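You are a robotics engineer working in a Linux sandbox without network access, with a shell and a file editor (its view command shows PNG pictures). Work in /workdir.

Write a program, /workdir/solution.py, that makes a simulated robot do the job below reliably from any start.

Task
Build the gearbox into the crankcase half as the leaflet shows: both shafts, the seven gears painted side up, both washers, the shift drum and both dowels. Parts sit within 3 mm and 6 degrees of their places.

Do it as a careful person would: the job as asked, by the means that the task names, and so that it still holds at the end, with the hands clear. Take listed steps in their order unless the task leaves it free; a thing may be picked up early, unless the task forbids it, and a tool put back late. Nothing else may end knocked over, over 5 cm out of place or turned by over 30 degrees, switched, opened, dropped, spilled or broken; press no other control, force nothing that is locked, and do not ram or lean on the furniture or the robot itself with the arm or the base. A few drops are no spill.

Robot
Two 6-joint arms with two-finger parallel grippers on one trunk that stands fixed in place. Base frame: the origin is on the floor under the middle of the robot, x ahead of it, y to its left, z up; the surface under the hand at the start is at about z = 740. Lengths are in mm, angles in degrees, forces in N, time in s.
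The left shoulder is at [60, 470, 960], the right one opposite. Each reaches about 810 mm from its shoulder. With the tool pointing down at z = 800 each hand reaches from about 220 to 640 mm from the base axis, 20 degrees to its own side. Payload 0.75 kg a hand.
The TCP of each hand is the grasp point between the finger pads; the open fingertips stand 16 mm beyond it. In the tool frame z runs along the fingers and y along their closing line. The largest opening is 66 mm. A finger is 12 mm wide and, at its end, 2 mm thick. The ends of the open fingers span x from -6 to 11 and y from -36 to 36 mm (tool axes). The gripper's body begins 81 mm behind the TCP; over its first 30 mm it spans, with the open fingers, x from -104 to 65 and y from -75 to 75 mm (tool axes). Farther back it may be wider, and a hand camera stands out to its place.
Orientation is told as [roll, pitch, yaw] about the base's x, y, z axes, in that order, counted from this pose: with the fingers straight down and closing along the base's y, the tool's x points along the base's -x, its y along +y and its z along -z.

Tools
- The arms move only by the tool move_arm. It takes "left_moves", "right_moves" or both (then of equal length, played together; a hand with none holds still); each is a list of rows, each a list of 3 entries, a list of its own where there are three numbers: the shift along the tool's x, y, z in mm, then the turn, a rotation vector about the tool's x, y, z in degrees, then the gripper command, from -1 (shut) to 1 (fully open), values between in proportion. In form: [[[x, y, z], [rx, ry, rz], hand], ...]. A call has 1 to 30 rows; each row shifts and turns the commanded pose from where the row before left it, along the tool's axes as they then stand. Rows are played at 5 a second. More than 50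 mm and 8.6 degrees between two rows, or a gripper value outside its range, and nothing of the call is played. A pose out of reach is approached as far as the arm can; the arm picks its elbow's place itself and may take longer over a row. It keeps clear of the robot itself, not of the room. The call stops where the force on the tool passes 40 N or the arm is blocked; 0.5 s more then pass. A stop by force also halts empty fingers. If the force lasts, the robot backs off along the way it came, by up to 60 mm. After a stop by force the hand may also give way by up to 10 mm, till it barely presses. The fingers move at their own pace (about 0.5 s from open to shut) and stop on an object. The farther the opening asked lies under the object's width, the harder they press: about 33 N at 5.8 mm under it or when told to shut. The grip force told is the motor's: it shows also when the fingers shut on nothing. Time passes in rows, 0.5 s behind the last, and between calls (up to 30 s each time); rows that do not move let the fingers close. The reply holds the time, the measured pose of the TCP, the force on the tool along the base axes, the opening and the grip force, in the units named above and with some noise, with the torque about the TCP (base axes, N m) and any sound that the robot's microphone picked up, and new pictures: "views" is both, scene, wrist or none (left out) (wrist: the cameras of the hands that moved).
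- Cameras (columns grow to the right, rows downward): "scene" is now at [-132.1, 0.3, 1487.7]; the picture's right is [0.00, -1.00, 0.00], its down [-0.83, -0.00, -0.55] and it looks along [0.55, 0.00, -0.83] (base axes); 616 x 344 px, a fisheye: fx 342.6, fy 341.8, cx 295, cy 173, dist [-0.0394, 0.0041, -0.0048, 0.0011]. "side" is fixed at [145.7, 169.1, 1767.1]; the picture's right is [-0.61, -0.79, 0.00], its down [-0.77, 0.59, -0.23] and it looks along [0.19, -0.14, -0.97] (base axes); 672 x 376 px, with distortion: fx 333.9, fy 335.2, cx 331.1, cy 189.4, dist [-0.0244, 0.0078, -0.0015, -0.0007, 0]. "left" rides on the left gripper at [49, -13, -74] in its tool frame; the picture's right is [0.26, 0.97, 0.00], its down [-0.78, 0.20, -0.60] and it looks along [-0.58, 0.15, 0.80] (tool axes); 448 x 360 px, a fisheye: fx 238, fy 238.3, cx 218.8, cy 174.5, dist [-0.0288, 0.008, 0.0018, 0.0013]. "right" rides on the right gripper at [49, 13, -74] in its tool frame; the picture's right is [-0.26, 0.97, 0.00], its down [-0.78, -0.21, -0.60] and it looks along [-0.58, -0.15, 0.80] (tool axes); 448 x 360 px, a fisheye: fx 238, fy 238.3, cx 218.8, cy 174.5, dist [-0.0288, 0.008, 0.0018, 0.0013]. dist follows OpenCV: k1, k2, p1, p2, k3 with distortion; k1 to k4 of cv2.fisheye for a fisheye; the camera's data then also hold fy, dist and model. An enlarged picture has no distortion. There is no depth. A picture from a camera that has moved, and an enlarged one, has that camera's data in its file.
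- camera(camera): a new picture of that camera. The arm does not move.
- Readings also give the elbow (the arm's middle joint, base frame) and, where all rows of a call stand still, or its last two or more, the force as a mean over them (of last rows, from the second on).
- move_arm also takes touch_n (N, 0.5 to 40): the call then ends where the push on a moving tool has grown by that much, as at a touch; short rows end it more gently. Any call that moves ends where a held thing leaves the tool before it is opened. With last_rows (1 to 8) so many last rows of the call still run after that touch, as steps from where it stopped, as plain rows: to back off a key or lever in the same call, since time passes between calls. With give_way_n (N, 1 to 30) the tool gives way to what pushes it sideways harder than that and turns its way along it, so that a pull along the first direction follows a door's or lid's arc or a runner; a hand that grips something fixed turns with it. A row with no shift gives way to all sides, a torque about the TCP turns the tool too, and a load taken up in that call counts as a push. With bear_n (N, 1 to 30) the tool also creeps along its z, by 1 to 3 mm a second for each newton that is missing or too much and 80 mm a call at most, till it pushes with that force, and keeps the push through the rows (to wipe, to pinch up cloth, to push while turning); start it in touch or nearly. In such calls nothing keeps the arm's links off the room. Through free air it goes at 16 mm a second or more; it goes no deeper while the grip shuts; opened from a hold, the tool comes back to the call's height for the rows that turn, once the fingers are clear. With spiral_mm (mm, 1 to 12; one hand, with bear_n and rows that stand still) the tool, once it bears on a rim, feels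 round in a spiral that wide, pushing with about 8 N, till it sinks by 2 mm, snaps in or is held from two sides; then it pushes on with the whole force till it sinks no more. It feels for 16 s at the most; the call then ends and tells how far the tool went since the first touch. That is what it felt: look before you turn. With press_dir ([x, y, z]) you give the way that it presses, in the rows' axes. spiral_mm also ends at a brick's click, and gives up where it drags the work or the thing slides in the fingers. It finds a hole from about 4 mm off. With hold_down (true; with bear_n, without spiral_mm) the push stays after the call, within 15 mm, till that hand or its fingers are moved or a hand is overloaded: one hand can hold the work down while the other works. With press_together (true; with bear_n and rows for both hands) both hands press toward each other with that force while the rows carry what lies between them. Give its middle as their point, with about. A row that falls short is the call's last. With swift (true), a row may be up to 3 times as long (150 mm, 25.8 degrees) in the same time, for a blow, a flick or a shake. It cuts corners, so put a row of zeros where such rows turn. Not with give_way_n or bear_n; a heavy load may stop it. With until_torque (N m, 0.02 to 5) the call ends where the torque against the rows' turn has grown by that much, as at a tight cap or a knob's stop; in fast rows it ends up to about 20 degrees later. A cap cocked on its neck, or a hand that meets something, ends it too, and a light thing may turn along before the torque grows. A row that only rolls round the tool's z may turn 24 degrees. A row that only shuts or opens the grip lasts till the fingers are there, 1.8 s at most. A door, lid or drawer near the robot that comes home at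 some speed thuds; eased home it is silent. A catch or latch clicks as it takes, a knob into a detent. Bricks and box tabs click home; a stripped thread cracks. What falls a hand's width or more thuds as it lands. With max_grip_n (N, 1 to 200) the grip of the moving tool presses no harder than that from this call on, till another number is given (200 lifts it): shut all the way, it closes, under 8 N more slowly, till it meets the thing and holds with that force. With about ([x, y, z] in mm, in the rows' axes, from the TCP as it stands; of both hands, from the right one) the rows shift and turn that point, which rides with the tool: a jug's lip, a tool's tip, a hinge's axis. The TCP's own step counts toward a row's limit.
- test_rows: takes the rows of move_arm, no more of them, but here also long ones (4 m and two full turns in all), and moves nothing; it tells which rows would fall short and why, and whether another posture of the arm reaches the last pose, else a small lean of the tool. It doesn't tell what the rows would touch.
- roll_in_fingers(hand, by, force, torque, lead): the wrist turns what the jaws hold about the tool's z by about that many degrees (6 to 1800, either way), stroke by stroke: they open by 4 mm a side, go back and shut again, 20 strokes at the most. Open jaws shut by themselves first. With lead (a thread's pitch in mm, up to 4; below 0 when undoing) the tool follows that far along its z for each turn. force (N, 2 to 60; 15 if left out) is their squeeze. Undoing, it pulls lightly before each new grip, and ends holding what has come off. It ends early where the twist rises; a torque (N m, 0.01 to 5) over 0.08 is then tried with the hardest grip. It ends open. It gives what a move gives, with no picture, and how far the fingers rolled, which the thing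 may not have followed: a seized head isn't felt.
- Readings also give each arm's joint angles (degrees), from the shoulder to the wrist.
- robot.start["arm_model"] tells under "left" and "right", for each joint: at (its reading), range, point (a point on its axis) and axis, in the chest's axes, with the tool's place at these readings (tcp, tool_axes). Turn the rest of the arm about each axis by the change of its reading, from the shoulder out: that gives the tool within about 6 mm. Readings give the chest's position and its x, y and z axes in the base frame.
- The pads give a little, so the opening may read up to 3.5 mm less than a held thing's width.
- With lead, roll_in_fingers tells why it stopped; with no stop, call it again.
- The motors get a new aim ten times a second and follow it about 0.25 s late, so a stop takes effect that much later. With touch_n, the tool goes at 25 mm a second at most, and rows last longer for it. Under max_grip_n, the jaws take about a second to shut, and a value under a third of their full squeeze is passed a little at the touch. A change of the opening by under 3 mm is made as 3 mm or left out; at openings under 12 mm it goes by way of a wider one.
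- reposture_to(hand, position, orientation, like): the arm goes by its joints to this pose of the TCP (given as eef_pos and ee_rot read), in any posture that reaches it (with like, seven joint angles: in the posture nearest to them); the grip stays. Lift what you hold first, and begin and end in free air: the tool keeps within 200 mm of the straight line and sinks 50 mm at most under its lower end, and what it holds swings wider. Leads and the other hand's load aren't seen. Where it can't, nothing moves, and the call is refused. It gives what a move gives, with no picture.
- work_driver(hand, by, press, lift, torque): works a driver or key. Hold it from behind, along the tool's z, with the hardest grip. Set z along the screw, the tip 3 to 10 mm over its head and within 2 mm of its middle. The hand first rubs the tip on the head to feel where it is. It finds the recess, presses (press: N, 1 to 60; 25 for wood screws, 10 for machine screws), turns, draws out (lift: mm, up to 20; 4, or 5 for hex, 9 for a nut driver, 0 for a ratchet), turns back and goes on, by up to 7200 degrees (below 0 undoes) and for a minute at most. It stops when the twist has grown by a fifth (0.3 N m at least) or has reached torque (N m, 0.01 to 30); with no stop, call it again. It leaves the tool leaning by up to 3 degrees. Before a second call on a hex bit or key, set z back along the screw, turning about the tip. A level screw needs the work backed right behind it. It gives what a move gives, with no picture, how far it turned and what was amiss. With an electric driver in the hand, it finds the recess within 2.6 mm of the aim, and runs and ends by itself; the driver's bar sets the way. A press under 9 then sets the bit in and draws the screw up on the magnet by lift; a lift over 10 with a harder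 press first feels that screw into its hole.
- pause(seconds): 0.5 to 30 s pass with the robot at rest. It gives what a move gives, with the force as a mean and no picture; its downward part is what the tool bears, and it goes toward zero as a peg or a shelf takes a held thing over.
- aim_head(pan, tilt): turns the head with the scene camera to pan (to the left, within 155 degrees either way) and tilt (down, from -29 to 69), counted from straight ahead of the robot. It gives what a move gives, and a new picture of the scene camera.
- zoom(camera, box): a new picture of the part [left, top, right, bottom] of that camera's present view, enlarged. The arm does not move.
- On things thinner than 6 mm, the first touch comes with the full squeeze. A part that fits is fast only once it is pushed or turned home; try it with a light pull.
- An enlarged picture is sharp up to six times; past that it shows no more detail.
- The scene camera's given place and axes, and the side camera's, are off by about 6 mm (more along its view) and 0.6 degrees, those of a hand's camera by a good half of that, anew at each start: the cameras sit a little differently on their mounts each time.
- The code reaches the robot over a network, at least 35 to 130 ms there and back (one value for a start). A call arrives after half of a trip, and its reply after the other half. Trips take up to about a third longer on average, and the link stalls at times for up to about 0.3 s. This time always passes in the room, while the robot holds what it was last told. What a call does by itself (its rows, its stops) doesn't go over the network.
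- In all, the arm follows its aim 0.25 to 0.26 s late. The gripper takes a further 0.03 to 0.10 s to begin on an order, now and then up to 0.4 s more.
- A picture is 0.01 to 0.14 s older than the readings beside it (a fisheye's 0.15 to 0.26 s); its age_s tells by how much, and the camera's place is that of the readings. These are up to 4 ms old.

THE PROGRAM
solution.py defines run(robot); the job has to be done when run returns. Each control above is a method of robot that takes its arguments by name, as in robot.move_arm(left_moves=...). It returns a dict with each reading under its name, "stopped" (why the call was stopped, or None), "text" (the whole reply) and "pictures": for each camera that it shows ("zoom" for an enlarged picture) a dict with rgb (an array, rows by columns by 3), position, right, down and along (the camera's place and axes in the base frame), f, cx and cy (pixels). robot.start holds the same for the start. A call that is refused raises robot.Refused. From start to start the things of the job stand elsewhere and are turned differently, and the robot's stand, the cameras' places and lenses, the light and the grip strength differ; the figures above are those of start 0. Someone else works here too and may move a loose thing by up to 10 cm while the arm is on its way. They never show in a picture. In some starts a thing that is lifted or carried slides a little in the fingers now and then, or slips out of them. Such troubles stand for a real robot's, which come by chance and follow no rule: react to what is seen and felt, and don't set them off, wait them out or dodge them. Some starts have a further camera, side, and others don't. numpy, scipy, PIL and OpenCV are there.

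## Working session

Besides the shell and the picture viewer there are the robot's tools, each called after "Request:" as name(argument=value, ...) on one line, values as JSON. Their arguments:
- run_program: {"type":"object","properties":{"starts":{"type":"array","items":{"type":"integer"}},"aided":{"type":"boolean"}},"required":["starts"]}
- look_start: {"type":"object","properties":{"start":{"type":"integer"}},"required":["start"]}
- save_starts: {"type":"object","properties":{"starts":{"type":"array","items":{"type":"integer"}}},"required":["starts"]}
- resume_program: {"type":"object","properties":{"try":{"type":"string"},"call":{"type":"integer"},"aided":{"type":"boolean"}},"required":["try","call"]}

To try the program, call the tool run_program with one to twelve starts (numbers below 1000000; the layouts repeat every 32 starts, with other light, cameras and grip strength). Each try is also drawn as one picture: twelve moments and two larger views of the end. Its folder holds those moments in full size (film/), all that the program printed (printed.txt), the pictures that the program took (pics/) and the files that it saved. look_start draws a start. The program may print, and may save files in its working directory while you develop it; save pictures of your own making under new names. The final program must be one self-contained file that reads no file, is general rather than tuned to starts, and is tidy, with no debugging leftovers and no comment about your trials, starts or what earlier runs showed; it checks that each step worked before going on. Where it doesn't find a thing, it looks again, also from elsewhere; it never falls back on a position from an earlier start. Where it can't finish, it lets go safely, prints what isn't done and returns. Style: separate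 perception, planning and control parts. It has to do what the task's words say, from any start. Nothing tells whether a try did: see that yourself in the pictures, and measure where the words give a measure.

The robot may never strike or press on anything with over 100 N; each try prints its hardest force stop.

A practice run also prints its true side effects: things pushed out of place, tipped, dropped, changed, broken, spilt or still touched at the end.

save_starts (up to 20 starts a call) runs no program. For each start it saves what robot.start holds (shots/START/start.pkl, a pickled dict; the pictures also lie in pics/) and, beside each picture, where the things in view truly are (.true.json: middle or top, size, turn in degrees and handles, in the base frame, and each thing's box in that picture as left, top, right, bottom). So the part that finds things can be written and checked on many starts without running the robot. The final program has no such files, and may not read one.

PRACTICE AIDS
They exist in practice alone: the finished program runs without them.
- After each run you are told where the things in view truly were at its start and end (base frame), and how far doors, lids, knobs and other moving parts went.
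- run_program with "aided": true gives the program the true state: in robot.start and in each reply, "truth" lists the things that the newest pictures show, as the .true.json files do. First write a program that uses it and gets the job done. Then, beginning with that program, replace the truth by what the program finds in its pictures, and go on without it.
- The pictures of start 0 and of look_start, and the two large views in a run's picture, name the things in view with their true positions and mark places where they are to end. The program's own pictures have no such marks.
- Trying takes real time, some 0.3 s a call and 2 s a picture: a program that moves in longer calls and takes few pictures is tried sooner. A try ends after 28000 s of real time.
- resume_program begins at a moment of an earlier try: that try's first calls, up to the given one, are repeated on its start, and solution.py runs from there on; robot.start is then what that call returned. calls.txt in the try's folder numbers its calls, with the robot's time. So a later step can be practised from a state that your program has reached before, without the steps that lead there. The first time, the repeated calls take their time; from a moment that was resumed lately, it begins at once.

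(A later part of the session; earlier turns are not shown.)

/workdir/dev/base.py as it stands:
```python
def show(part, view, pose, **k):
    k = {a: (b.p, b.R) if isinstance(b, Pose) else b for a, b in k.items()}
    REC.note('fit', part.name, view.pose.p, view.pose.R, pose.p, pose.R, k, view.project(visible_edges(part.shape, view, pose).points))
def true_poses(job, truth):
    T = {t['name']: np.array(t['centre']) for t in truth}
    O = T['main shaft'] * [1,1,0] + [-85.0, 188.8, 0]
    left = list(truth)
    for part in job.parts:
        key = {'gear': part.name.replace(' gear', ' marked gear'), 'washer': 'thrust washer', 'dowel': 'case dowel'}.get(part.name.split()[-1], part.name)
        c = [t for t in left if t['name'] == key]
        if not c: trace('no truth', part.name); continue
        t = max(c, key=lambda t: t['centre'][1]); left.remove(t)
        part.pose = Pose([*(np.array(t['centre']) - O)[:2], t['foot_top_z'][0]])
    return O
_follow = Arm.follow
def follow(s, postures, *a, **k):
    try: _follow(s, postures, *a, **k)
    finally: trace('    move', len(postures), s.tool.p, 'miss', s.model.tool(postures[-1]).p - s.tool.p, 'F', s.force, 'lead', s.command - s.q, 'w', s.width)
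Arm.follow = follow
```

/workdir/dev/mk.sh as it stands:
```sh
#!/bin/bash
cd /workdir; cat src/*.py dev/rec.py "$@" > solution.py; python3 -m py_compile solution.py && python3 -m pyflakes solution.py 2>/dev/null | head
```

Request:
run_program(starts=[244,245,246,247,248,249,250,251,252,253,254,255])

```text
start 244: the program ran to its end; ended at 879 s after 548 calls; force stops 0; side effects: none; picture: runs/036_start244/film.png
truly, at the start (base frame, mm): main shaft middle [550.0, -155.0, 803.0], turned 90.0 degrees; countershaft middle [500.0, -205.0, 795.0], turned 90.0 degrees; red marked gear middle [553.0, 275.0, 748.0], turned 87.0 degrees; yellow marked gear middle [477.0, 257.0, 748.0], turned 88.0 degrees; green marked gear middle [370.0, 243.0, 748.0], turned 87.0 degrees; blue marked gear middle [273.0, 169.0, 748.0], turned 32.0 degrees; white marked gear middle [333.0, 158.0, 748.0], turned -130.0 degrees; orange marked gear middle [338.0, -33.0, 748.0], turned 18.0 degrees; purple marked gear middle [268.0, 51.0, 748.0], turned -38.0 degrees; thrust washer middle [291.0, -115.0, 741.0], turned 67.0 degrees; case dowel middle [374.0, -284.0, 750.0], turned -9.0 degrees; thrust washer middle [325.0, -241.0, 741.0], turned 83.0 degrees; case dowel middle [282.0, -225.0, 750.0], turned -168.0 degrees; shift drum middle [579.0, -258.0, 785.0], turned -41.0 degrees; yellow bullet plug middle [374.0, -336.0, 746.0], turned 0.0 degrees; red bullet plug middle [302.0, -336.0, 746.0], turned 0.0 degrees
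truly, at the end (base frame, mm): main shaft middle [465.0, 34.0, 825.0], turned 166.0 degrees; countershaft middle [465.0, -5.0, 817.0], turned 127.0 degrees; red marked gear middle [465.0, -5.0, 792.0], turned 44.0 degrees; yellow marked gear middle [465.0, -5.0, 808.0], turned 36.0 degrees; green marked gear middle [465.0, -5.0, 823.0], turned 46.0 degrees; blue marked gear middle [465.0, -5.0, 838.0], turned 117.0 degrees; white marked gear middle [465.0, 34.0, 807.0], turned -156.0 degrees; orange marked gear middle [465.0, 34.0, 823.0], turned -38.0 degrees; purple marked gear middle [465.0, 34.0, 838.0], turned 27.0 degrees; thrust washer middle [465.0, 34.0, 846.0], turned -92.0 degrees; case dowel middle [404.0, 138.0, 804.0], turned 95.0 degrees; thrust washer middle [465.0, -4.0, 846.0], turned 99.0 degrees; case dowel middle [397.0, -77.0, 804.0], turned -147.0 degrees; shift drum middle [503.0, -44.0, 813.0], turned 34.0 degrees; white bullet plug middle [338.0, -366.0, 746.0], turned 0.0 degrees; red bullet plug middle [302.0, -336.0, 746.0], turned 0.0 degrees
green gear: it is not where it was seen
The gearbox is built.

start 245: the program ran to its end; ended at 980 s after 626 calls; force stops 0; side effects: none; picture: runs/036_start245/film.png
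truly, at the start (base frame, mm): main shaft middle [600.0, -255.0, 803.0], turned 90.0 degrees; countershaft middle [550.0, -305.0, 795.0], turned 90.0 degrees; red marked gear middle [626.0, 156.0, 748.0], turned 110.0 degrees; yellow marked gear middle [535.0, 185.0, 748.0], turned 90.0 degrees; green marked gear middle [487.0, 120.0, 748.0], turned 90.0 degrees; blue marked gear middle [413.0, 141.0, 748.0], turned -58.0 degrees; white marked gear middle [373.0, 64.0, 748.0], turned -7.0 degrees; orange marked gear middle [360.0, -97.0, 748.0], turned 160.0 degrees; purple marked gear middle [373.0, -14.0, 748.0], turned -134.0 degrees; thrust washer middle [362.0, -249.0, 745.0], turned 98.0 degrees; case dowel middle [411.0, -387.0, 750.0], turned -172.0 degrees; thrust washer middle [372.0, -298.0, 748.0], turned 93.0 degrees; case dowel middle [585.0, -355.0, 750.0], turned 129.0 degrees; shift drum middle [360.0, -186.0, 785.0], turned -83.0 degrees; red bullet plug middle [352.0, -436.0, 746.0], turned 0.0 degrees; yellow bullet plug middle [424.0, -436.0, 746.0], turned 0.0 degrees
truly, at the end (base frame, mm): main shaft middle [515.0, -66.0, 825.0], turned 109.0 degrees; countershaft middle [515.0, -105.0, 817.0], turned 156.0 degrees; red marked gear middle [515.0, -105.0, 792.0], turned 109.0 degrees; yellow marked gear middle [515.0, -105.0, 808.0], turned 121.0 degrees; green marked gear middle [515.0, -105.0, 823.0], turned 139.0 degrees; blue marked gear middle [515.0, -105.0, 838.0], turned -118.0 degrees; white marked gear middle [515.0, -66.0, 807.0], turned 23.0 degrees; orange marked gear middle [515.0, -66.0, 823.0], turned -89.0 degrees; purple marked gear middle [515.0, -66.0, 838.0], turned -100.0 degrees; thrust washer middle [515.0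, -105.0, 846.0], turned -48.0 degrees; thrust washer middle [515.0, -66.0, 846.0], turned 179.0 degrees; case dowel middle [447.0, -177.0, 804.0], turned 57.0 degrees; shift drum middle [553.0, -144.0, 813.0], turned -132.0 degrees; red bullet plug middle [352.0, -436.0, 746.0], turned 0.0 degrees; white bullet plug middle [388.0, -466.0, 746.0], turned 0.0 degrees; yellow bullet plug middle [424.0, -436.0, 746.0], turned 0.0 degrees
green gear: it is not where it was seen
countershaft's washer: the fingers did not close on it
The gearbox is built.

start 246: the program ran to its end; ended at 1015 s after 695 calls; force stops 0; side effects: none; picture: runs/036_start246/film.png
truly, at the start (base frame, mm): main shaft middle [600.0, -255.0, 803.0], turned 90.0 degrees; countershaft middle [550.0, -305.0, 795.0], turned 90.0 degrees; red marked gear middle [621.0, 157.0, 748.0], turned 107.0 degrees; yellow marked gear middle [527.0, 161.0, 748.0], turned 118.0 degrees; green marked gear middle [434.0, 192.0, 748.0], turned 130.0 degrees; blue marked gear middle [358.0, 159.0, 748.0], turned -115.0 degrees; white marked gear middle [320.0, -127.0, 748.0], turned -49.0 degrees; orange marked gear middle [379.0, -9.0, 748.0], turned 58.0 degrees; purple marked gear middle [398.0, -111.0, 748.0], turned -179.0 degrees; thrust washer middle [364.0, -209.0, 741.0], turned 120.0 degrees; case dowel middle [439.0, 139.0, 750.0], turned 65.0 degrees; thrust washer middle [363.0, -295.0, 746.0], turned 73.0 degrees; case dowel middle [441.0, -353.0, 750.0], turned 12.0 degrees; shift drum middle [371.0, -376.0, 785.0], turned 118.0 degrees; red bullet plug middle [352.0, -436.0, 746.0], turned 0.0 degrees; yellow bullet plug middle [424.0, -436.0, 746.0], turned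 0.0 degrees
truly, at the end (base frame, mm): main shaft middle [515.0, -66.0, 825.0], turned 104.0 degrees; countershaft middle [515.0, -105.0, 817.0], turned 148.0 degrees; red marked gear middle [515.0, -105.0, 792.0], turned 92.0 degrees; yellow marked gear middle [515.0, -105.0, 808.0], turned 113.0 degrees; green marked gear middle [515.0, -105.0, 823.0], turned 151.0 degrees; blue marked gear middle [515.0, -105.0, 838.0], turned 155.0 degrees; white marked gear middle [515.0, -66.0, 807.0], turned -33.0 degrees; orange marked gear middle [515.0, -66.0, 822.0], turned 103.0 degrees; purple marked gear middle [515.0, -66.0, 837.0], turned -114.0 degrees; thrust washer middle [515.0, -105.0, 846.0], turned 111.0 degrees; case dowel middle [454.0, 38.0, 804.0], turned 53.0 degrees; thrust washer middle [515.0, -66.0, 846.0], turned 6.0 degrees; case dowel middle [447.0, -177.0, 804.0], turned 37.0 degrees; shift drum middle [553.0, -144.0, 813.0], turned 93.0 degrees; red bullet plug middle [352.0, -436.0, 746.0], turned 0.0 degrees; white bullet plug middle [388.0, -466.0, 746.0], turned 0.0 degrees
The gearbox is built.

start 247: the program ran to its end; ended at 786 s after 572 calls; force stops 0; side effects: none; picture: runs/036_start247/film.png
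truly, at the start (base frame, mm): main shaft middle [550.0, -355.0, 803.0], turned 90.0 degrees; countershaft middle [500.0, -405.0, 795.0], turned 90.0 degrees; red marked gear middle [564.0, 22.0, 748.0], turned 77.0 degrees; yellow marked gear middle [442.0, 28.0, 748.0], turned 165.0 degrees; green marked gear middle [372.0, 102.0, 748.0], turned 159.0 degrees; blue marked gear middle [301.0, 71.0, 748.0], turned -158.0 degrees; white marked gear middle [312.0, -299.0, 748.0], turned -22.0 degrees; orange marked gear middle [295.0, -29.0, 748.0], turned 83.0 degrees; purple marked gear middle [305.0, -94.0, 748.0], turned 133.0 degrees; thrust washer middle [292.0, -356.0, 741.0], turned 92.0 degrees; case dowel middle [342.0, -229.0, 750.0], turned 68.0 degrees; thrust washer middle [332.0, -400.0, 748.0], turned 90.0 degrees; case dowel middle [314.0, -164.0, 750.0], turned 116.0 degrees; shift drum middle [348.0, -389.0, 785.0], turned -29.0 degrees; yellow bullet plug middle [374.0, -536.0, 746.0], turned 0.0 degrees; red bullet plug middle [302.0, -536.0, 746.0], turned 0.0 degrees
truly, at the end (base frame, mm): main shaft middle [465.0, -166.0, 825.0], turned 109.0 degrees; countershaft middle [465.0, -205.0, 817.0], turned 166.0 degrees; red marked gear middle [465.0, -205.0, 792.0], turned 43.0 degrees; yellow marked gear middle [465.0, -205.0, 808.0], turned 144.0 degrees; green marked gear middle [465.0, -205.0, 823.0], turned 143.0 degrees; blue marked gear middle [465.0, -205.0, 838.0], turned -162.0 degrees; white marked gear middle [465.0, -166.0, 807.0], turned -15.0 degrees; orange marked gear middle [465.0, -166.0, 823.0], turned 97.0 degrees; purple marked gear middle [465.0, -166.0, 838.0], turned 153.0 degrees; thrust washer middle [466.0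, -166.0, 846.0], turned 134.0 degrees; case dowel middle [397.0, -277.0, 804.0], turned 94.0 degrees; thrust washer middle [465.0, -205.0, 846.0], turned -171.0 degrees; case dowel middle [404.0, -62.0, 804.0], turned 123.0 degrees; shift drum middle [503.0, -244.0, 813.0], turned -30.0 degrees; red bullet plug middle [302.0, -536.0, 746.0], turned 0.0 degrees; white bullet plug middle [338.0, -566.0, 746.0], turned 0.0 degrees
The gearbox is built.

start 248: the program ran to its end; ended at 893 s after 555 calls; force stops 0; side effects: none; picture: runs/036_start248/film.png
truly, at the start (base frame, mm): main shaft middle [500.0, -205.0, 803.0], turned 90.0 degrees; countershaft middle [450.0, -255.0, 795.0], turned 90.0 degrees; red marked gear middle [506.0, 190.0, 748.0], turned 78.0 degrees; yellow marked gear middle [435.0, 235.0, 748.0], turned 90.0 degrees; green marked gear middle [412.0, 163.0, 748.0], turned 45.0 degrees; blue marked gear middle [297.0, 238.0, 748.0], turned 62.0 degrees; white marked gear middle [254.0, 173.0, 748.0], turned 63.0 degrees; orange marked gear middle [340.0, 142.0, 748.0], turned 79.0 degrees; purple marked gear middle [333.0, -320.0, 748.0], turned 104.0 degrees; thrust washer middle [234.0, -212.0, 741.0], turned 98.0 degrees; case dowel middle [353.0, -368.0, 750.0], turned 95.0 degrees; thrust washer middle [264.0, -113.0, 741.0], turned 91.0 degrees; case dowel middle [270.0, -157.0, 750.0], turned 58.0 degrees; shift drum middle [273.0, 79.0, 785.0], turned -95.0 degrees; yellow bullet plug middle [324.0, -386.0, 746.0], turned 0.0 degrees; red bullet plug middle [252.0, -386.0, 746.0], turned 0.0 degrees
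truly, at the end (base frame, mm): main shaft middle [415.0, -16.0, 825.0], turned 111.0 degrees; countershaft middle [415.0, -55.0, 817.0], turned 144.0 degrees; red marked gear middle [415.0, -55.0, 792.0], turned 44.0 degrees; yellow marked gear middle [415.0, -55.0, 807.0], turned 86.0 degrees; green marked gear middle [415.0, -55.0, 823.0], turned 40.0 degrees; blue marked gear middle [415.0, -55.0, 838.0], turned -158.0 degrees; white marked gear middle [415.0, -16.0, 807.0], turned 128.0 degrees; orange marked gear middle [415.0, -16.0, 823.0], turned 98.0 degrees; purple marked gear middle [415.0, -16.0, 838.0], turned 109.0 degrees; thrust washer middle [415.0, -54.0, 846.0], turned 60.0 degrees; case dowel middle [347.0, -126.0, 804.0], turned 130.0 degrees; thrust washer middle [415.0, -16.0, 846.0], turned 176.0 degrees; case dowel middle [354.0, 88.0, 804.0], turned -4.0 degrees; shift drum middle [453.0, -94.0, 813.0], turned -51.0 degrees; white bullet plug middle [288.0, -416.0, 746.0], turned 0.0 degrees; green bullet plug middle [360.0, -436.0, 746.0], turned 0.0 degrees
The gearbox is built.

start 249: the program ran to its end; ended at 1011 s after 664 calls; force stops 0; side effects: none; picture: runs/036_start249/film.png
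truly, at the start (base frame, mm): main shaft middle [600.0, -255.0, 803.0], turned 90.0 degrees; countershaft middle [550.0, -305.0, 795.0], turned 90.0 degrees; red marked gear middle [603.0, 138.0, 748.0], turned 89.0 degrees; yellow marked gear middle [428.0, 125.0, 748.0], turned -50.0 degrees; green marked gear middle [368.0, -107.0, 748.0], turned -177.0 degrees; blue marked gear middle [344.0, 52.0, 748.0], turned -96.0 degrees; white marked gear middle [393.0, 221.0, 748.0], turned -73.0 degrees; orange marked gear middle [595.0, 207.0, 748.0], turned 127.0 degrees; purple marked gear middle [327.0, -28.0, 748.0], turned 74.0 degrees; thrust washer middle [349.0, -249.0, 745.0], turned 73.0 degrees; case dowel middle [403.0, -172.0, 750.0], turned 14.0 degrees; thrust washer middle [334.0, -303.0, 741.0], turned 90.0 degrees; case dowel middle [366.0, -353.0, 750.0], turned -63.0 degrees; shift drum middle [361.0, -69.0, 757.0], turned -69.0 degrees; red bullet plug middle [352.0, -436.0, 746.0], turned 0.0 degrees; yellow bullet plug middle [424.0, -436.0, 746.0], turned 0.0 degrees
truly, at the end (base frame, mm): main shaft middle [515.0, -66.0, 825.0], turned 117.0 degrees; countershaft middle [515.0, -105.0, 817.0], turned 162.0 degrees; red marked gear middle [515.0, -105.0, 792.0], turned 140.0 degrees; yellow marked gear middle [515.0, -105.0, 807.0], turned -41.0 degrees; green marked gear middle [515.0, -105.0, 823.0], turned 143.0 degrees; blue marked gear middle [515.0, -105.0, 838.0], turned -100.0 degrees; white marked gear middle [515.0, -65.0, 807.0], turned -1.0 degrees; orange marked gear middle [515.0, -65.0, 822.0], turned 129.0 degrees; purple marked gear middle [515.0, -66.0, 837.0], turned 46.0 degrees; thrust washer middle [515.0, -66.0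, 846.0], turned -56.0 degrees; thrust washer middle [515.0, -105.0, 846.0], turned 114.0 degrees; case dowel middle [447.0, -177.0, 804.0], turned -43.0 degrees; shift drum middle [553.0, -144.0, 813.0], turned -104.0 degrees; red bullet plug middle [352.0, -436.0, 746.0], turned 0.0 degrees; white bullet plug middle [388.0, -466.0, 746.0], turned 0.0 degrees; yellow bullet plug middle [424.0, -436.0, 746.0], turned 0.0 degrees
yellow gear: it is not where it was seen
purple gear: it left the fingers
The gearbox is built.

start 250: the program ran to its end; ended at 1088 s after 743 calls; force stops 0; side effects: none; picture: runs/036_start250/film.png
truly, at the start (base frame, mm): main shaft middle [650.0, -255.0, 803.0], turned 90.0 degrees; countershaft middle [600.0, -305.0, 795.0], turned 90.0 degrees; red marked gear middle [656.0, 157.0, 748.0], turned 96.0 degrees; yellow marked gear middle [585.0, 185.0, 748.0], turned 90.0 degrees; green marked gear middle [449.0, 173.0, 748.0], turned -163.0 degrees; blue marked gear middle [517.0, 162.0, 748.0], turned -142.0 degrees; white marked gear middle [376.0, 193.0, 748.0], turned -126.0 degrees; orange marked gear middle [419.0, 61.0, 748.0], turned 138.0 degrees; purple marked gear middle [442.0, -102.0, 748.0], turned -38.0 degrees; thrust washer middle [438.0, -210.0, 741.0], turned 99.0 degrees; case dowel middle [369.0, 25.0, 750.0], turned -3.0 degrees; thrust washer middle [510.0, -360.0, 741.0], turned 77.0 degrees; case dowel middle [429.0, -172.0, 750.0], turned 148.0 degrees; shift drum middle [376.0, -284.0, 785.0], turned 67.0 degrees; red bullet plug middle [402.0, -436.0, 746.0], turned 0.0 degrees; yellow bullet plug middle [474.0, -436.0, 746.0], turned 0.0 degrees
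truly, at the end (base frame, mm): main shaft middle [565.0, -66.0, 825.0], turned 111.0 degrees; countershaft middle [565.0, -105.0, 817.0], turned 145.0 degrees; red marked gear middle [565.0, -105.0, 792.0], turned 102.0 degrees; yellow marked gear middle [565.0, -105.0, 807.0], turned 105.0 degrees; green marked gear middle [565.0, -105.0, 823.0], turned -163.0 degrees; blue marked gear middle [565.0, -105.0, 838.0], turned 160.0 degrees; white marked gear middle [565.0, -66.0, 807.0], turned -36.0 degrees; orange marked gear middle [565.0, -66.0, 823.0], turned 159.0 degrees; purple marked gear middle [565.0, -66.0, 838.0], turned 61.0 degrees; thrust washer middle [565.0, -105.0, 846.0], turned 79.0 degrees; case dowel middle [504.0, 38.0, 804.0], turned 5.0 degrees; thrust washer middle [565.0, -66.0, 846.0], turned 106.0 degrees; case dowel middle [497.0, -177.0, 804.0], turned 159.0 degrees; shift drum middle [603.0, -144.0, 813.0], turned -47.0 degrees; red bullet plug middle [402.0, -436.0, 746.0], turned 0.0 degrees; white bullet plug middle [438.0, -466.0, 746.0], turned 0.0 degrees
red gear: it is not where it was seen
The gearbox is built.

start 251: the program ran to its end; ended at 966 s after 628 calls; force stops 0; side effects: none; picture: runs/036_start251/film.png
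truly, at the start (base frame, mm): main shaft middle [500.0, -105.0, 803.0], turned 90.0 degrees; countershaft middle [450.0, -155.0, 795.0], turned 90.0 degrees; red marked gear middle [451.0, 357.0, 748.0], turned -155.0 degrees; yellow marked gear middle [529.0, 265.0, 748.0], turned 12.0 degrees; green marked gear middle [255.0, 54.0, 748.0], turned 121.0 degrees; blue marked gear middle [363.0, 330.0, 748.0], turned 67.0 degrees; white marked gear middle [280.0, 290.0, 748.0], turned -135.0 degrees; orange marked gear middle [282.0, 222.0, 748.0], turned -123.0 degrees; purple marked gear middle [355.0, 263.0, 748.0], turned -51.0 degrees; thrust washer middle [256.0, -50.0, 741.0], turned 105.0 degrees; case dowel middle [274.0, 134.0, 750.0], turned -50.0 degrees; thrust washer middle [266.0, -143.0, 746.0], turned 85.0 degrees; case dowel middle [371.0, -205.0, 750.0], turned -159.0 degrees; shift drum middle [297.0, -225.0, 785.0], turned 118.0 degrees; yellow bullet plug middle [324.0, -286.0, 746.0], turned 0.0 degrees; red bullet plug middle [252.0, -286.0, 746.0], turned 0.0 degrees
truly, at the end (base frame, mm): main shaft middle [415.0, 84.0, 825.0], turned 26.0 degrees; countershaft middle [415.0, 45.0, 817.0], turned 115.0 degrees; red marked gear middle [415.0, 45.0, 792.0], turned -60.0 degrees; yellow marked gear middle [415.0, 45.0, 807.0], turned 72.0 degrees; green marked gear middle [415.0, 45.0, 823.0], turned 21.0 degrees; blue marked gear middle [415.0, 45.0, 838.0], turned 16.0 degrees; white marked gear middle [415.0, 84.0, 807.0], turned 171.0 degrees; orange marked gear middle [415.0, 84.0, 823.0], turned -165.0 degrees; purple marked gear middle [415.0, 84.0, 838.0], turned -55.0 degrees; thrust washer middle [416.0, 84.0, 846.0],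 turned 54.0 degrees; case dowel middle [354.0, 188.0, 804.0], turned -56.0 degrees; thrust washer middle [415.0, 46.0, 846.0], turned -162.0 degrees; case dowel middle [347.0, -27.0, 804.0], turned -110.0 degrees; shift drum middle [453.0, 6.0, 813.0], turned 123.0 degrees; white bullet plug middle [288.0, -316.0, 746.0], turned 0.0 degrees; green bullet plug middle [360.0, -336.0, 746.0], turned 0.0 degrees
blue gear: the fingers did not close on it
countershaft's washer: the fingers did not close on it
The gearbox is built.

start 252: the program ran to its end; ended at 904 s after 566 calls; force stops 0; side effects: none; picture: runs/036_start252/film.png
truly, at the start (base frame, mm): main shaft middle [500.0, -155.0, 803.0], turned 90.0 degrees; countershaft middle [450.0, -205.0, 795.0], turned 90.0 degrees; red marked gear middle [486.0, 207.0, 748.0], turned -153.0 degrees; yellow marked gear middle [387.0, 234.0, 748.0], turned 89.0 degrees; green marked gear middle [404.0, 309.0, 748.0], turned 96.0 degrees; blue marked gear middle [278.0, 237.0, 748.0], turned 50.0 degrees; white marked gear middle [230.0, 159.0, 748.0], turned -37.0 degrees; orange marked gear middle [246.0, 6.0, 748.0], turned -109.0 degrees; purple marked gear middle [229.0, -65.0, 748.0], turned -44.0 degrees; thrust washer middle [244.0, -131.0, 741.0], turned 87.0 degrees; thrust washer middle [245.0, -215.0, 741.0], turned 122.0 degrees; case dowel middle [287.0, 83.0, 750.0], turned 1.0 degrees; shift drum middle [308.0, -74.0, 785.0], turned 177.0 degrees; yellow bullet plug middle [324.0, -336.0, 746.0], turned 0.0 degrees; red bullet plug middle [252.0, -336.0, 746.0], turned 0.0 degrees; gearbox leaflet middle [690.0, 22.0, 873.0], turned -86.0 degrees
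truly, at the end (base frame, mm): main shaft middle [415.0, 34.0, 825.0], turned 104.0 degrees; countershaft middle [415.0, -5.0, 817.0], turned 140.0 degrees; red marked gear middle [415.0, -5.0, 792.0], turned -108.0 degrees; yellow marked gear middle [415.0, -5.0, 807.0], turned -112.0 degrees; green marked gear middle [414.0, -5.0, 823.0], turned 36.0 degrees; blue marked gear middle [415.0, -5.0, 838.0], turned -25.0 degrees; white marked gear middle [415.0, 34.0, 807.0], turned 41.0 degrees; orange marked gear middle [415.0, 34.0, 822.0], turned -41.0 degrees; purple marked gear middle [415.0, 34.0, 838.0], turned 15.0 degrees; thrust washer middle [416.0, 34.0, 846.0], turned -25.0 degrees; case dowel middle [347.0, -77.0, 804.0], turned -92.0 degrees; thrust washer middle [415.0, -5.0, 846.0], turned 25.0 degrees; case dowel middle [354.0, 138.0, 804.0], turned -20.0 degrees; shift drum middle [453.0, -44.0, 813.0], turned -97.0 degrees; white bullet plug middle [288.0, -366.0, 746.0], turned 0.0 degrees; green bullet plug middle [360.0, -386.0, 746.0], turned 0.0 degrees
The gearbox is built.

start 253: the program ran to its end; ended at 803 s after 533 calls; force stops 0; side effects: none; picture: runs/036_start253/film.png
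truly, at the start (base frame, mm): main shaft middle [550.0, -155.0, 803.0], turned 90.0 degrees; countershaft middle [500.0, -205.0, 795.0], turned 90.0 degrees; red marked gear middle [558.0, 248.0, 748.0], turned 78.0 degrees; yellow marked gear middle [464.0, 262.0, 748.0], turned 27.0 degrees; green marked gear middle [296.0, 90.0, 748.0], turned -98.0 degrees; blue marked gear middle [360.0, 186.0, 748.0], turned 165.0 degrees; white marked gear middle [354.0, 280.0, 748.0], turned -13.0 degrees; orange marked gear middle [286.0, 268.0, 748.0], turned 162.0 degrees; purple marked gear middle [305.0, 6.0, 748.0], turned 148.0 degrees; thrust washer middle [303.0, -97.0, 741.0], turned 92.0 degrees; thrust washer middle [331.0, -157.0, 746.0], turned 85.0 degrees; case dowel middle [322.0, -53.0, 750.0], turned 137.0 degrees; shift drum middle [349.0, -266.0, 785.0], turned -126.0 degrees; red bullet plug middle [302.0, -336.0, 746.0], turned 0.0 degrees; yellow bullet plug middle [374.0, -336.0, 746.0], turned 0.0 degrees; white bullet plug middle [338.0, -366.0, 746.0], turned 0.0 degrees
truly, at the end (base frame, mm): main shaft middle [465.0, 34.0, 825.0], turned 165.0 degrees; countershaft middle [465.0, -5.0, 817.0], turned 129.0 degrees; red marked gear middle [465.0, -5.0, 792.0], turned 38.0 degrees; yellow marked gear middle [465.0, -4.0, 808.0], turned -38.0 degrees; green marked gear middle [465.0, -5.0, 823.0], turned -98.0 degrees; blue marked gear middle [465.0, -4.0, 838.0], turned 106.0 degrees; white marked gear middle [465.0, 34.0, 807.0], turned -8.0 degrees; orange marked gear middle [465.0, 34.0, 823.0], turned -174.0 degrees; purple marked gear middle [465.0, 34.0, 838.0], turned 139.0 degrees; thrust washer middle [465.0, -4.0, 846.0],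 turned 82.0 degrees; case dowel middle [397.0, -77.0, 804.0], turned -2.0 degrees; thrust washer middle [465.0, 34.0, 846.0], turned -128.0 degrees; shift drum middle [503.0, -44.0, 813.0], turned 129.0 degrees; white bullet plug middle [338.0, -366.0, 746.0], turned 0.0 degrees; red bullet plug middle [302.0, -336.0, 746.0], turned 0.0 degrees; green bullet plug middle [410.0, -386.0, 746.0], turned 0.0 degrees
The gearbox is built.

start 254: the program ran to its end; ended at 868 s after 561 calls; force stops 0; side effects: none; picture: runs/036_start254/film.png
truly, at the start (base frame, mm): main shaft middle [550.0, -255.0, 803.0], turned 90.0 degrees; countershaft middle [500.0, -305.0, 795.0], turned 90.0 degrees; red marked gear middle [574.0, 117.0, 748.0], turned 95.0 degrees; yellow marked gear middle [311.0, 153.0, 748.0], turned 77.0 degrees; green marked gear middle [314.0, 52.0, 748.0], turned 160.0 degrees; blue marked gear middle [472.0, 190.0, 748.0], turned -94.0 degrees; white marked gear middle [378.0, 117.0, 748.0], turned 78.0 degrees; orange marked gear middle [297.0, -103.0, 748.0], turned -139.0 degrees; purple marked gear middle [300.0, -25.0, 748.0], turned -35.0 degrees; thrust washer middle [312.0, -174.0, 741.0], turned 99.0 degrees; case dowel middle [333.0, -391.0, 750.0], turned -25.0 degrees; thrust washer middle [304.0, -327.0, 741.0], turned 59.0 degrees; case dowel middle [353.0, -24.0, 750.0], turned -91.0 degrees; shift drum middle [280.0, -232.0, 785.0], turned 21.0 degrees; red bullet plug middle [302.0, -436.0, 746.0], turned 0.0 degrees; yellow bullet plug middle [374.0, -436.0, 746.0], turned 0.0 degrees
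truly, at the end (base frame, mm): main shaft middle [465.0, -66.0, 825.0], turned 106.0 degrees; countershaft middle [465.0, -105.0, 817.0], turned 151.0 degrees; red marked gear middle [465.0, -105.0, 792.0], turned 95.0 degrees; yellow marked gear middle [465.0, -105.0, 807.0], turned 51.0 degrees; green marked gear middle [465.0, -105.0, 823.0], turned -180.0 degrees; blue marked gear middle [465.0, -105.0, 838.0], turned -34.0 degrees; white marked gear middle [465.0, -66.0, 807.0], turned 137.0 degrees; orange marked gear middle [465.0, -66.0, 823.0], turned -119.0 degrees; purple marked gear middle [465.0, -66.0, 838.0], turned -10.0 degrees; thrust washer middle [465.0, -105.0, 846.0], turned 130.0 degrees; case dowel middle [397.0, -177.0, 804.0], turned -65.0 degrees; thrust washer middle [465.0, -66.0, 846.0], turned -12.0 degrees; case dowel middle [404.0, 38.0, 804.0], turned -131.0 degrees; shift drum middle [503.0, -144.0, 813.0], turned -64.0 degrees; white bullet plug middle [338.0, -466.0, 746.0], turned 0.0 degrees; red bullet plug middle [302.0, -436.0, 746.0], turned 0.0 degrees
countershaft: it is not where it was seen
The gearbox is built.

start 255: the program ran to its end; ended at 976 s after 607 calls; force stops 0; side effects: none; picture: runs/036_start255/film.png
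truly, at the start (base frame, mm): main shaft middle [550.0, -155.0, 803.0], turned 90.0 degrees; countershaft middle [500.0, -205.0, 795.0], turned 90.0 degrees; red marked gear middle [522.0, 312.0, 748.0], turned -152.0 degrees; yellow marked gear middle [430.0, 299.0, 748.0], turned 175.0 degrees; green marked gear middle [314.0, 83.0, 748.0], turned 76.0 degrees; blue marked gear middle [319.0, 277.0, 748.0], turned -166.0 degrees; white marked gear middle [363.0, -20.0, 748.0], turned 44.0 degrees; orange marked gear middle [298.0, -65.0, 748.0], turned -16.0 degrees; purple marked gear middle [586.0, 183.0, 748.0], turned 90.0 degrees; thrust washer middle [325.0, -129.0, 741.0], turned 92.0 degrees; case dowel middle [456.0, -120.0, 750.0], turned 75.0 degrees; thrust washer middle [308.0, -202.0, 745.0], turned 86.0 degrees; case dowel middle [300.0, -258.0, 750.0], turned 8.0 degrees; shift drum middle [368.0, -269.0, 785.0], turned 23.0 degrees; yellow bullet plug middle [374.0, -336.0, 746.0], turned 0.0 degrees; red bullet plug middle [302.0, -336.0, 746.0], turned 0.0 degrees
truly, at the end (base frame, mm): main shaft middle [465.0, 34.0, 825.0], turned 179.0 degrees; countershaft middle [465.0, -5.0, 817.0], turned 125.0 degrees; red marked gear middle [465.0, -5.0, 792.0], turned 158.0 degrees; yellow marked gear middle [465.0, -5.0, 808.0], turned -53.0 degrees; green marked gear middle [465.0, -5.0, 823.0], turned 86.0 degrees; blue marked gear middle [465.0, -5.0, 838.0], turned -31.0 degrees; white marked gear middle [465.0, 34.0, 807.0], turned -36.0 degrees; orange marked gear middle [465.0, 34.0, 823.0], turned -26.0 degrees; purple marked gear middle [465.0, 34.0, 838.0], turned 15.0 degrees; thrust washer middle [465.0, -5.0, 846.0], turned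 51.0 degrees; case dowel middle [397.0, -77.0, 804.0], turned 39.0 degrees; thrust washer middle [465.0, 34.0, 846.0], turned -22.0 degrees; case dowel middle [404.0, 138.0, 804.0], turned -87.0 degrees; shift drum middle [503.0, -44.0, 813.0], turned 53.0 degrees; white bullet plug middle [338.0, -366.0, 746.0], turned 0.0 degrees; red bullet plug middle [302.0, -336.0, 746.0], turned 0.0 degrees
The gearbox is built.
```

```bash
cd /workdir && cp solution.py dev/solution_036.py && ls runs/036_start245 runs/036_start245/film && ls runs/036_start245/pics | tail -5
```

```text
runs/036_start245:
calls.txt
film
film.png
pics
printed.txt
solution.py

runs/036_start245/film:
00_0s.png
01_48s.png
02_93s.png
03_125s.png
04_161s.png
05_226s.png
06_287s.png
07_411s.png
08_526s.png
09_657s.png
10_904s.png
11_980s.png
655_zoom.png
672_right.json
672_right.png
673_zoom.json
673_zoom.png
```

View /workdir/runs/036_start245/film.png

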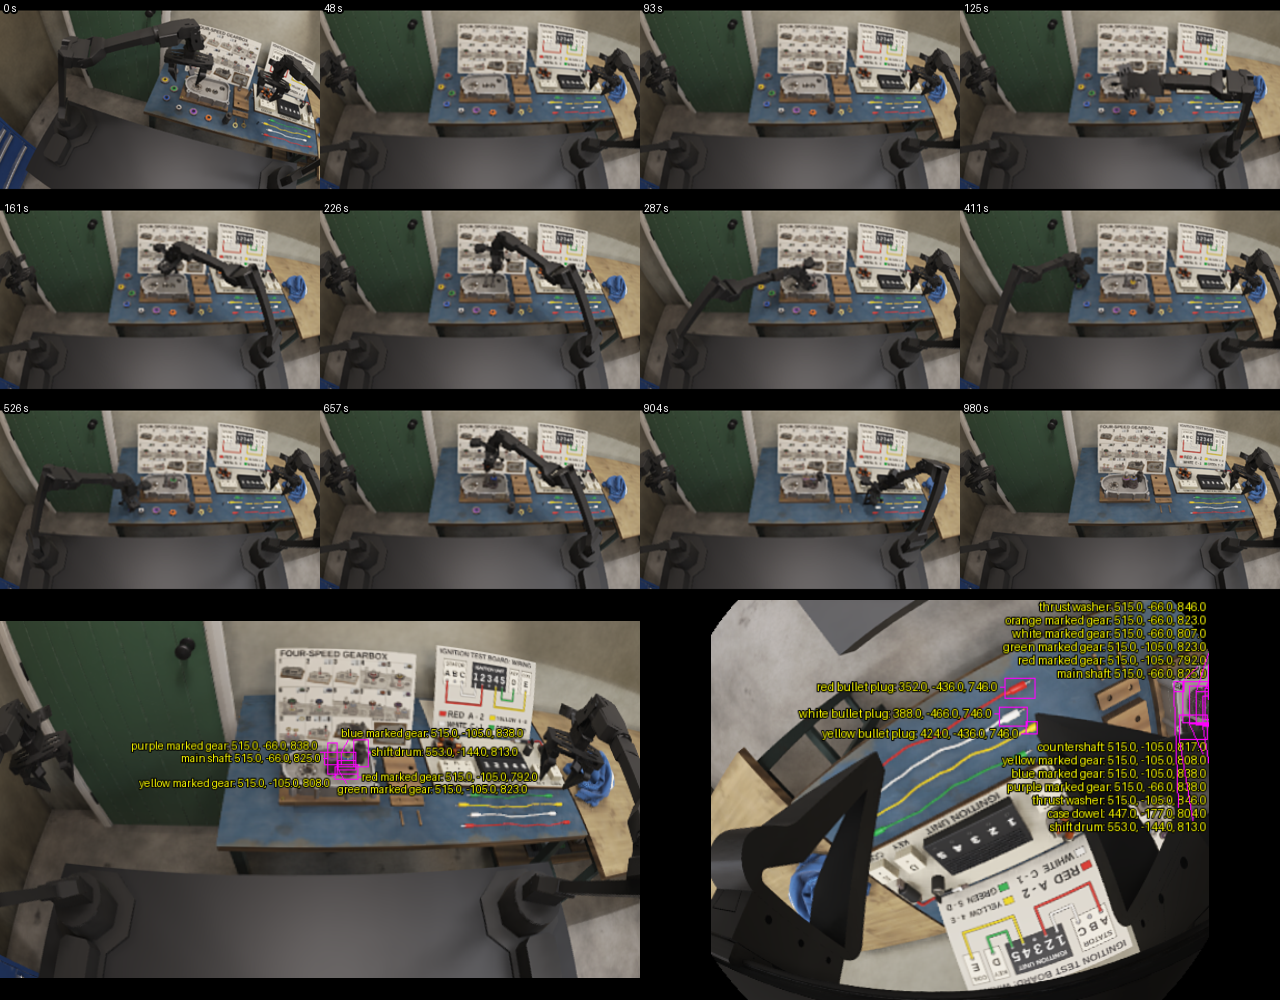

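```bash
cd /workdir && tail -30 runs/036_start245/calls.txt | cut -c1-150; cat dev/pics.py
```

```text
597 944.4 s move_arm
598 944.5 s camera
599 944.7 s zoom
600 946.3 s move_arm
601 947.1 s move_arm
602 947.9 s move_arm
603 948.7 s move_arm
604 949.9 s move_arm
605 955.8 s move_arm
606 955.9 s camera
607 956.5 s zoom
608 961.5 s move_arm
609 962.3 s move_arm
610 963.1 s move_arm
611 963.9 s move_arm
612 964.7 s move_arm
613 965.7 s move_arm
614 966.9 s move_arm
615 967.8 s move_arm
616 968.5 s move_arm
617 969.4 s move_arm
618 970.1 s move_arm
619 970.9 s move_arm
620 971.7 s move_arm
621 972.9 s move_arm
622 974.3 s move_arm
623 975.5 s move_arm
624 975.6 s camera
625 975.7 s zoom
626 980.0 s move_arm
import sys; sys.path.insert(0,'/workdir/dev')
from off import *
ims=[];L=[]
for a in sys.argv[1:]:
    run,*calls=a.split(':'); log,_=load(run)
    for c in calls:
        im=picture(log,int(c))['rgb']; k=560/max(im.shape[:2]); ims.append(cv2.resize(im,None,fx=k,fy=k,interpolation=cv2.INTER_AREA)); L.append(run[-7:]+':'+c)
montage(ims,3,'pics.png',L)
```

```bash
cd /workdir && ls runs/036_start245/pics | grep png | tr '\n' ' ' | cut -c1-2500; echo; grep -c . runs/036_start245/calls.txt; grep -n -E "camera|zoom|aim" runs/036_start245/calls.txt | wc -l
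```

```text
000_left.png 000_right.png 000_scene.png 000_side.png 008_scene.png 009_zoom.png 010_zoom.png 011_zoom.png 012_zoom.png 013_zoom.png 014_zoom.png 016_zoom.png 022_left.png 025_left.png 027_left.png 030_left.png 033_left.png 035_left.png 038_left.png 045_right.png 048_right.png 051_right.png 053_right.png 056_right.png 058_right.png 061_right.png 063_right.png 064_zoom.png 085_right.png 086_zoom.png 099_right.png 100_zoom.png 103_right.png 104_zoom.png 122_right.png 123_zoom.png 148_right.png 149_zoom.png 155_left.png 156_zoom.png 167_left.png 168_zoom.png 197_left.png 198_zoom.png 201_left.png 202_zoom.png 214_left.png 215_zoom.png 238_left.png 239_zoom.png 242_left.png 243_zoom.png 247_left.png 248_zoom.png 250_left.png 251_zoom.png 254_left.png 255_zoom.png 257_left.png 258_zoom.png 287_right.png 288_zoom.png 299_right.png 300_zoom.png 314_right.png 315_zoom.png 321_left.png 322_zoom.png 350_right.png 351_zoom.png 360_right.png 361_zoom.png 376_right.png 377_zoom.png 379_right.png 380_zoom.png 389_right.png 390_zoom.png 412_right.png 413_zoom.png 415_right.png 416_zoom.png 427_right.png 428_zoom.png 445_right.png 446_zoom.png 448_right.png 449_zoom.png 460_right.png 461_zoom.png 474_right.png 475_zoom.png 477_right.png 478_zoom.png 494_right.png 495_zoom.png 509_right.png 510_zoom.png 512_right.png 513_zoom.png 532_right.png 533_zoom.png 535_right.png 536_zoom.png 538_right.png 539_zoom.png 553_right.png 554_zoom.png 568_right.png 569_zoom.png 571_right.png 572_zoom.png 585_right.png 586_zoom.png 607_right.png 608_zoom.png 610_right.png 611_zoom.png 624_right.png 625_zoom.png 642_right.png 643_zoom.png 645_right.png 646_zoom.png 654_right.png 655_zoom.png 672_right.png 673_zoom.png 

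626
124
```

```bash
cd /workdir && cat > dev/lastz.py <<'EOF'
"""lastz.py RUN n start...: the last n zoom pictures of each start."""
import sys, glob, cv2, numpy as np
run, n = sys.argv[1], int(sys.argv[2]); rows=[]
for s in sys.argv[3:]:
    fs = sorted(glob.glob(f'runs/{run}_start{s}/pics/*_zoom.png'), key=lambda f:int(f.split('/')[-1].split('_')[0]))[-n:]
    ims=[]
    for f in fs:
        im=cv2.resize(cv2.imread(f),(260,260),interpolation=cv2.INTER_AREA)
        cv2.putText(im,s+':'+f.split('/')[-1][:-9],(3,14),0,0.5,(0,255,255),1); ims.append(im)
    rows.append(np.hstack(ims))
cv2.imwrite('view/lastz.png',np.vstack(rows))
EOF
python3 dev/lastz.py 036 6 245 249 253
```

```text
(no output)
```

View /workdir/view/lastz.png

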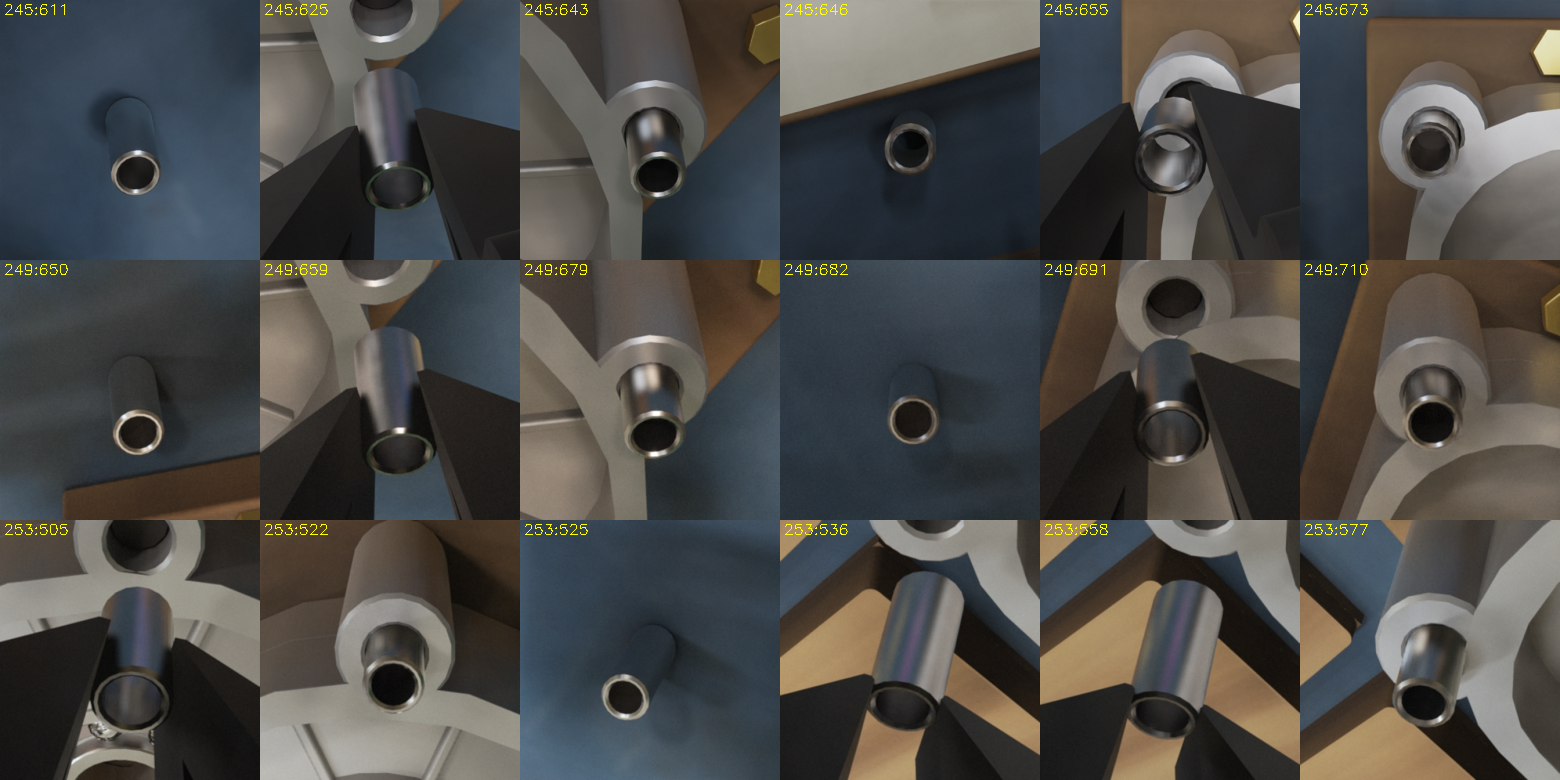

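```bash
cd /workdir && cat > dev/seatz.py <<'EOF'
"""seatz.py RUN start...: zooms that are followed at once by another look (those taken after letting go)."""
import sys, glob, cv2, numpy as np
run = sys.argv[1]; rows=[]; S=112
for s in sys.argv[2:]:
    num=lambda f:int(f.split('/')[-1].split('_')[0])
    fs = sorted(glob.glob(f'runs/{run}_start{s}/pics/*_zoom.png'), key=num)
    ns=[num(f) for f in fs]
    keep=[f for i,f in enumerate(fs) if i>0 and ns[i]-ns[i-1]>=11 and ns[i]>70 and (i==len(fs)-1 or ns[i+1]-ns[i]<=8)]
    ims=[]
    for f in keep[:16]:
        im=cv2.resize(cv2.imread(f),(S,S),interpolation=cv2.INTER_AREA)
        im=np.clip((im/255.)**0.75*255,0,255).astype(np.uint8)
        cv2.putText(im,s+':'+str(num(f)),(2,11),0,0.38,(0,255,255),1); ims.append(im)
    ims+=[np.zeros((S,S,3),np.uint8)]*(16-len(ims))
    rows.append(np.hstack(ims))
cv2.imwrite('view/seatz.png',np.vstack(rows))
EOF
python3 dev/seatz.py 036 244 245 246 247 248 249 250 251 252 253 254 255
```

```text
(no output)
```

View /workdir/view/seatz.png

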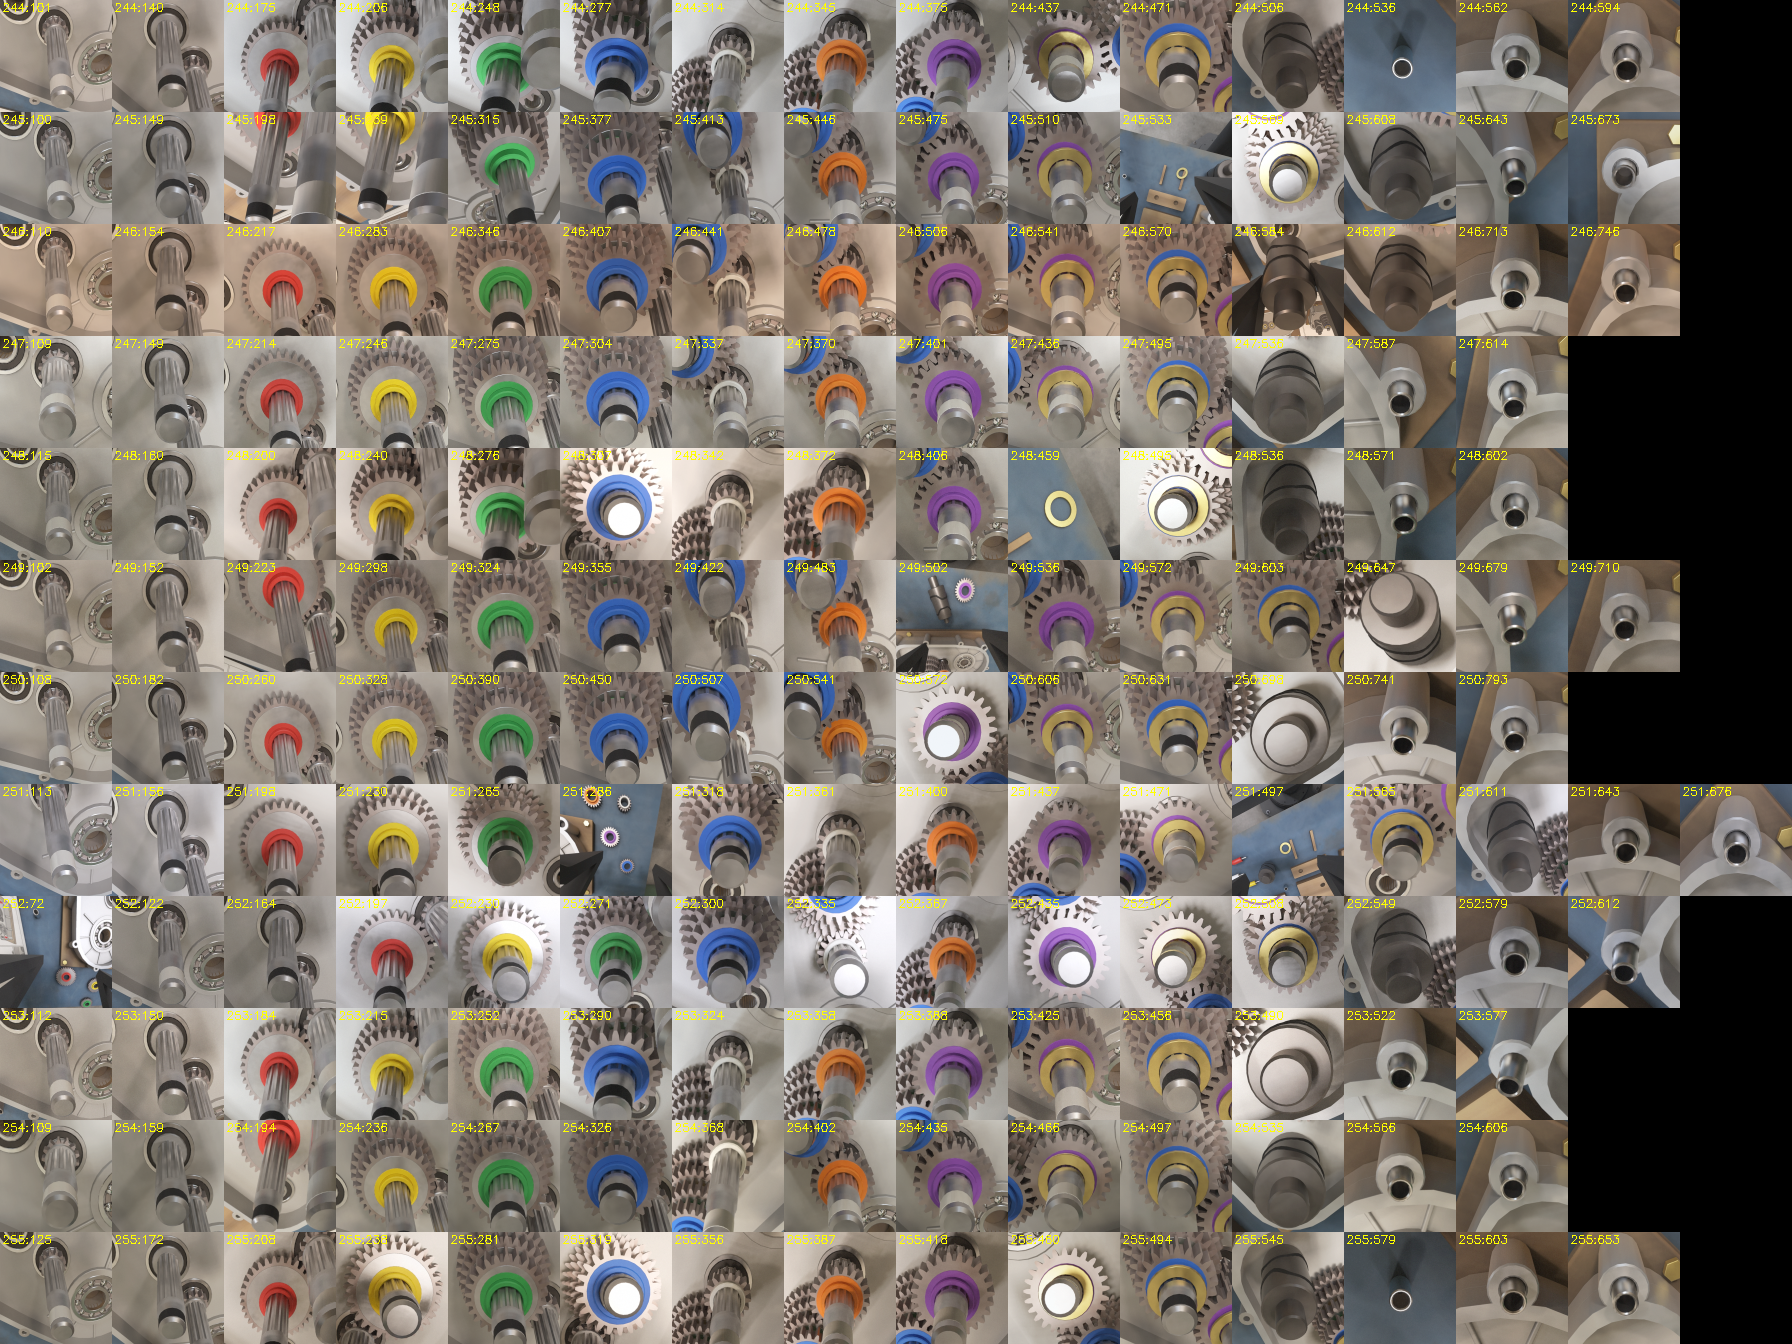

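```bash
cd /workdir && dev/mk.sh dev/base.py && wc -l solution.py
```

```text
2830 solution.py
```

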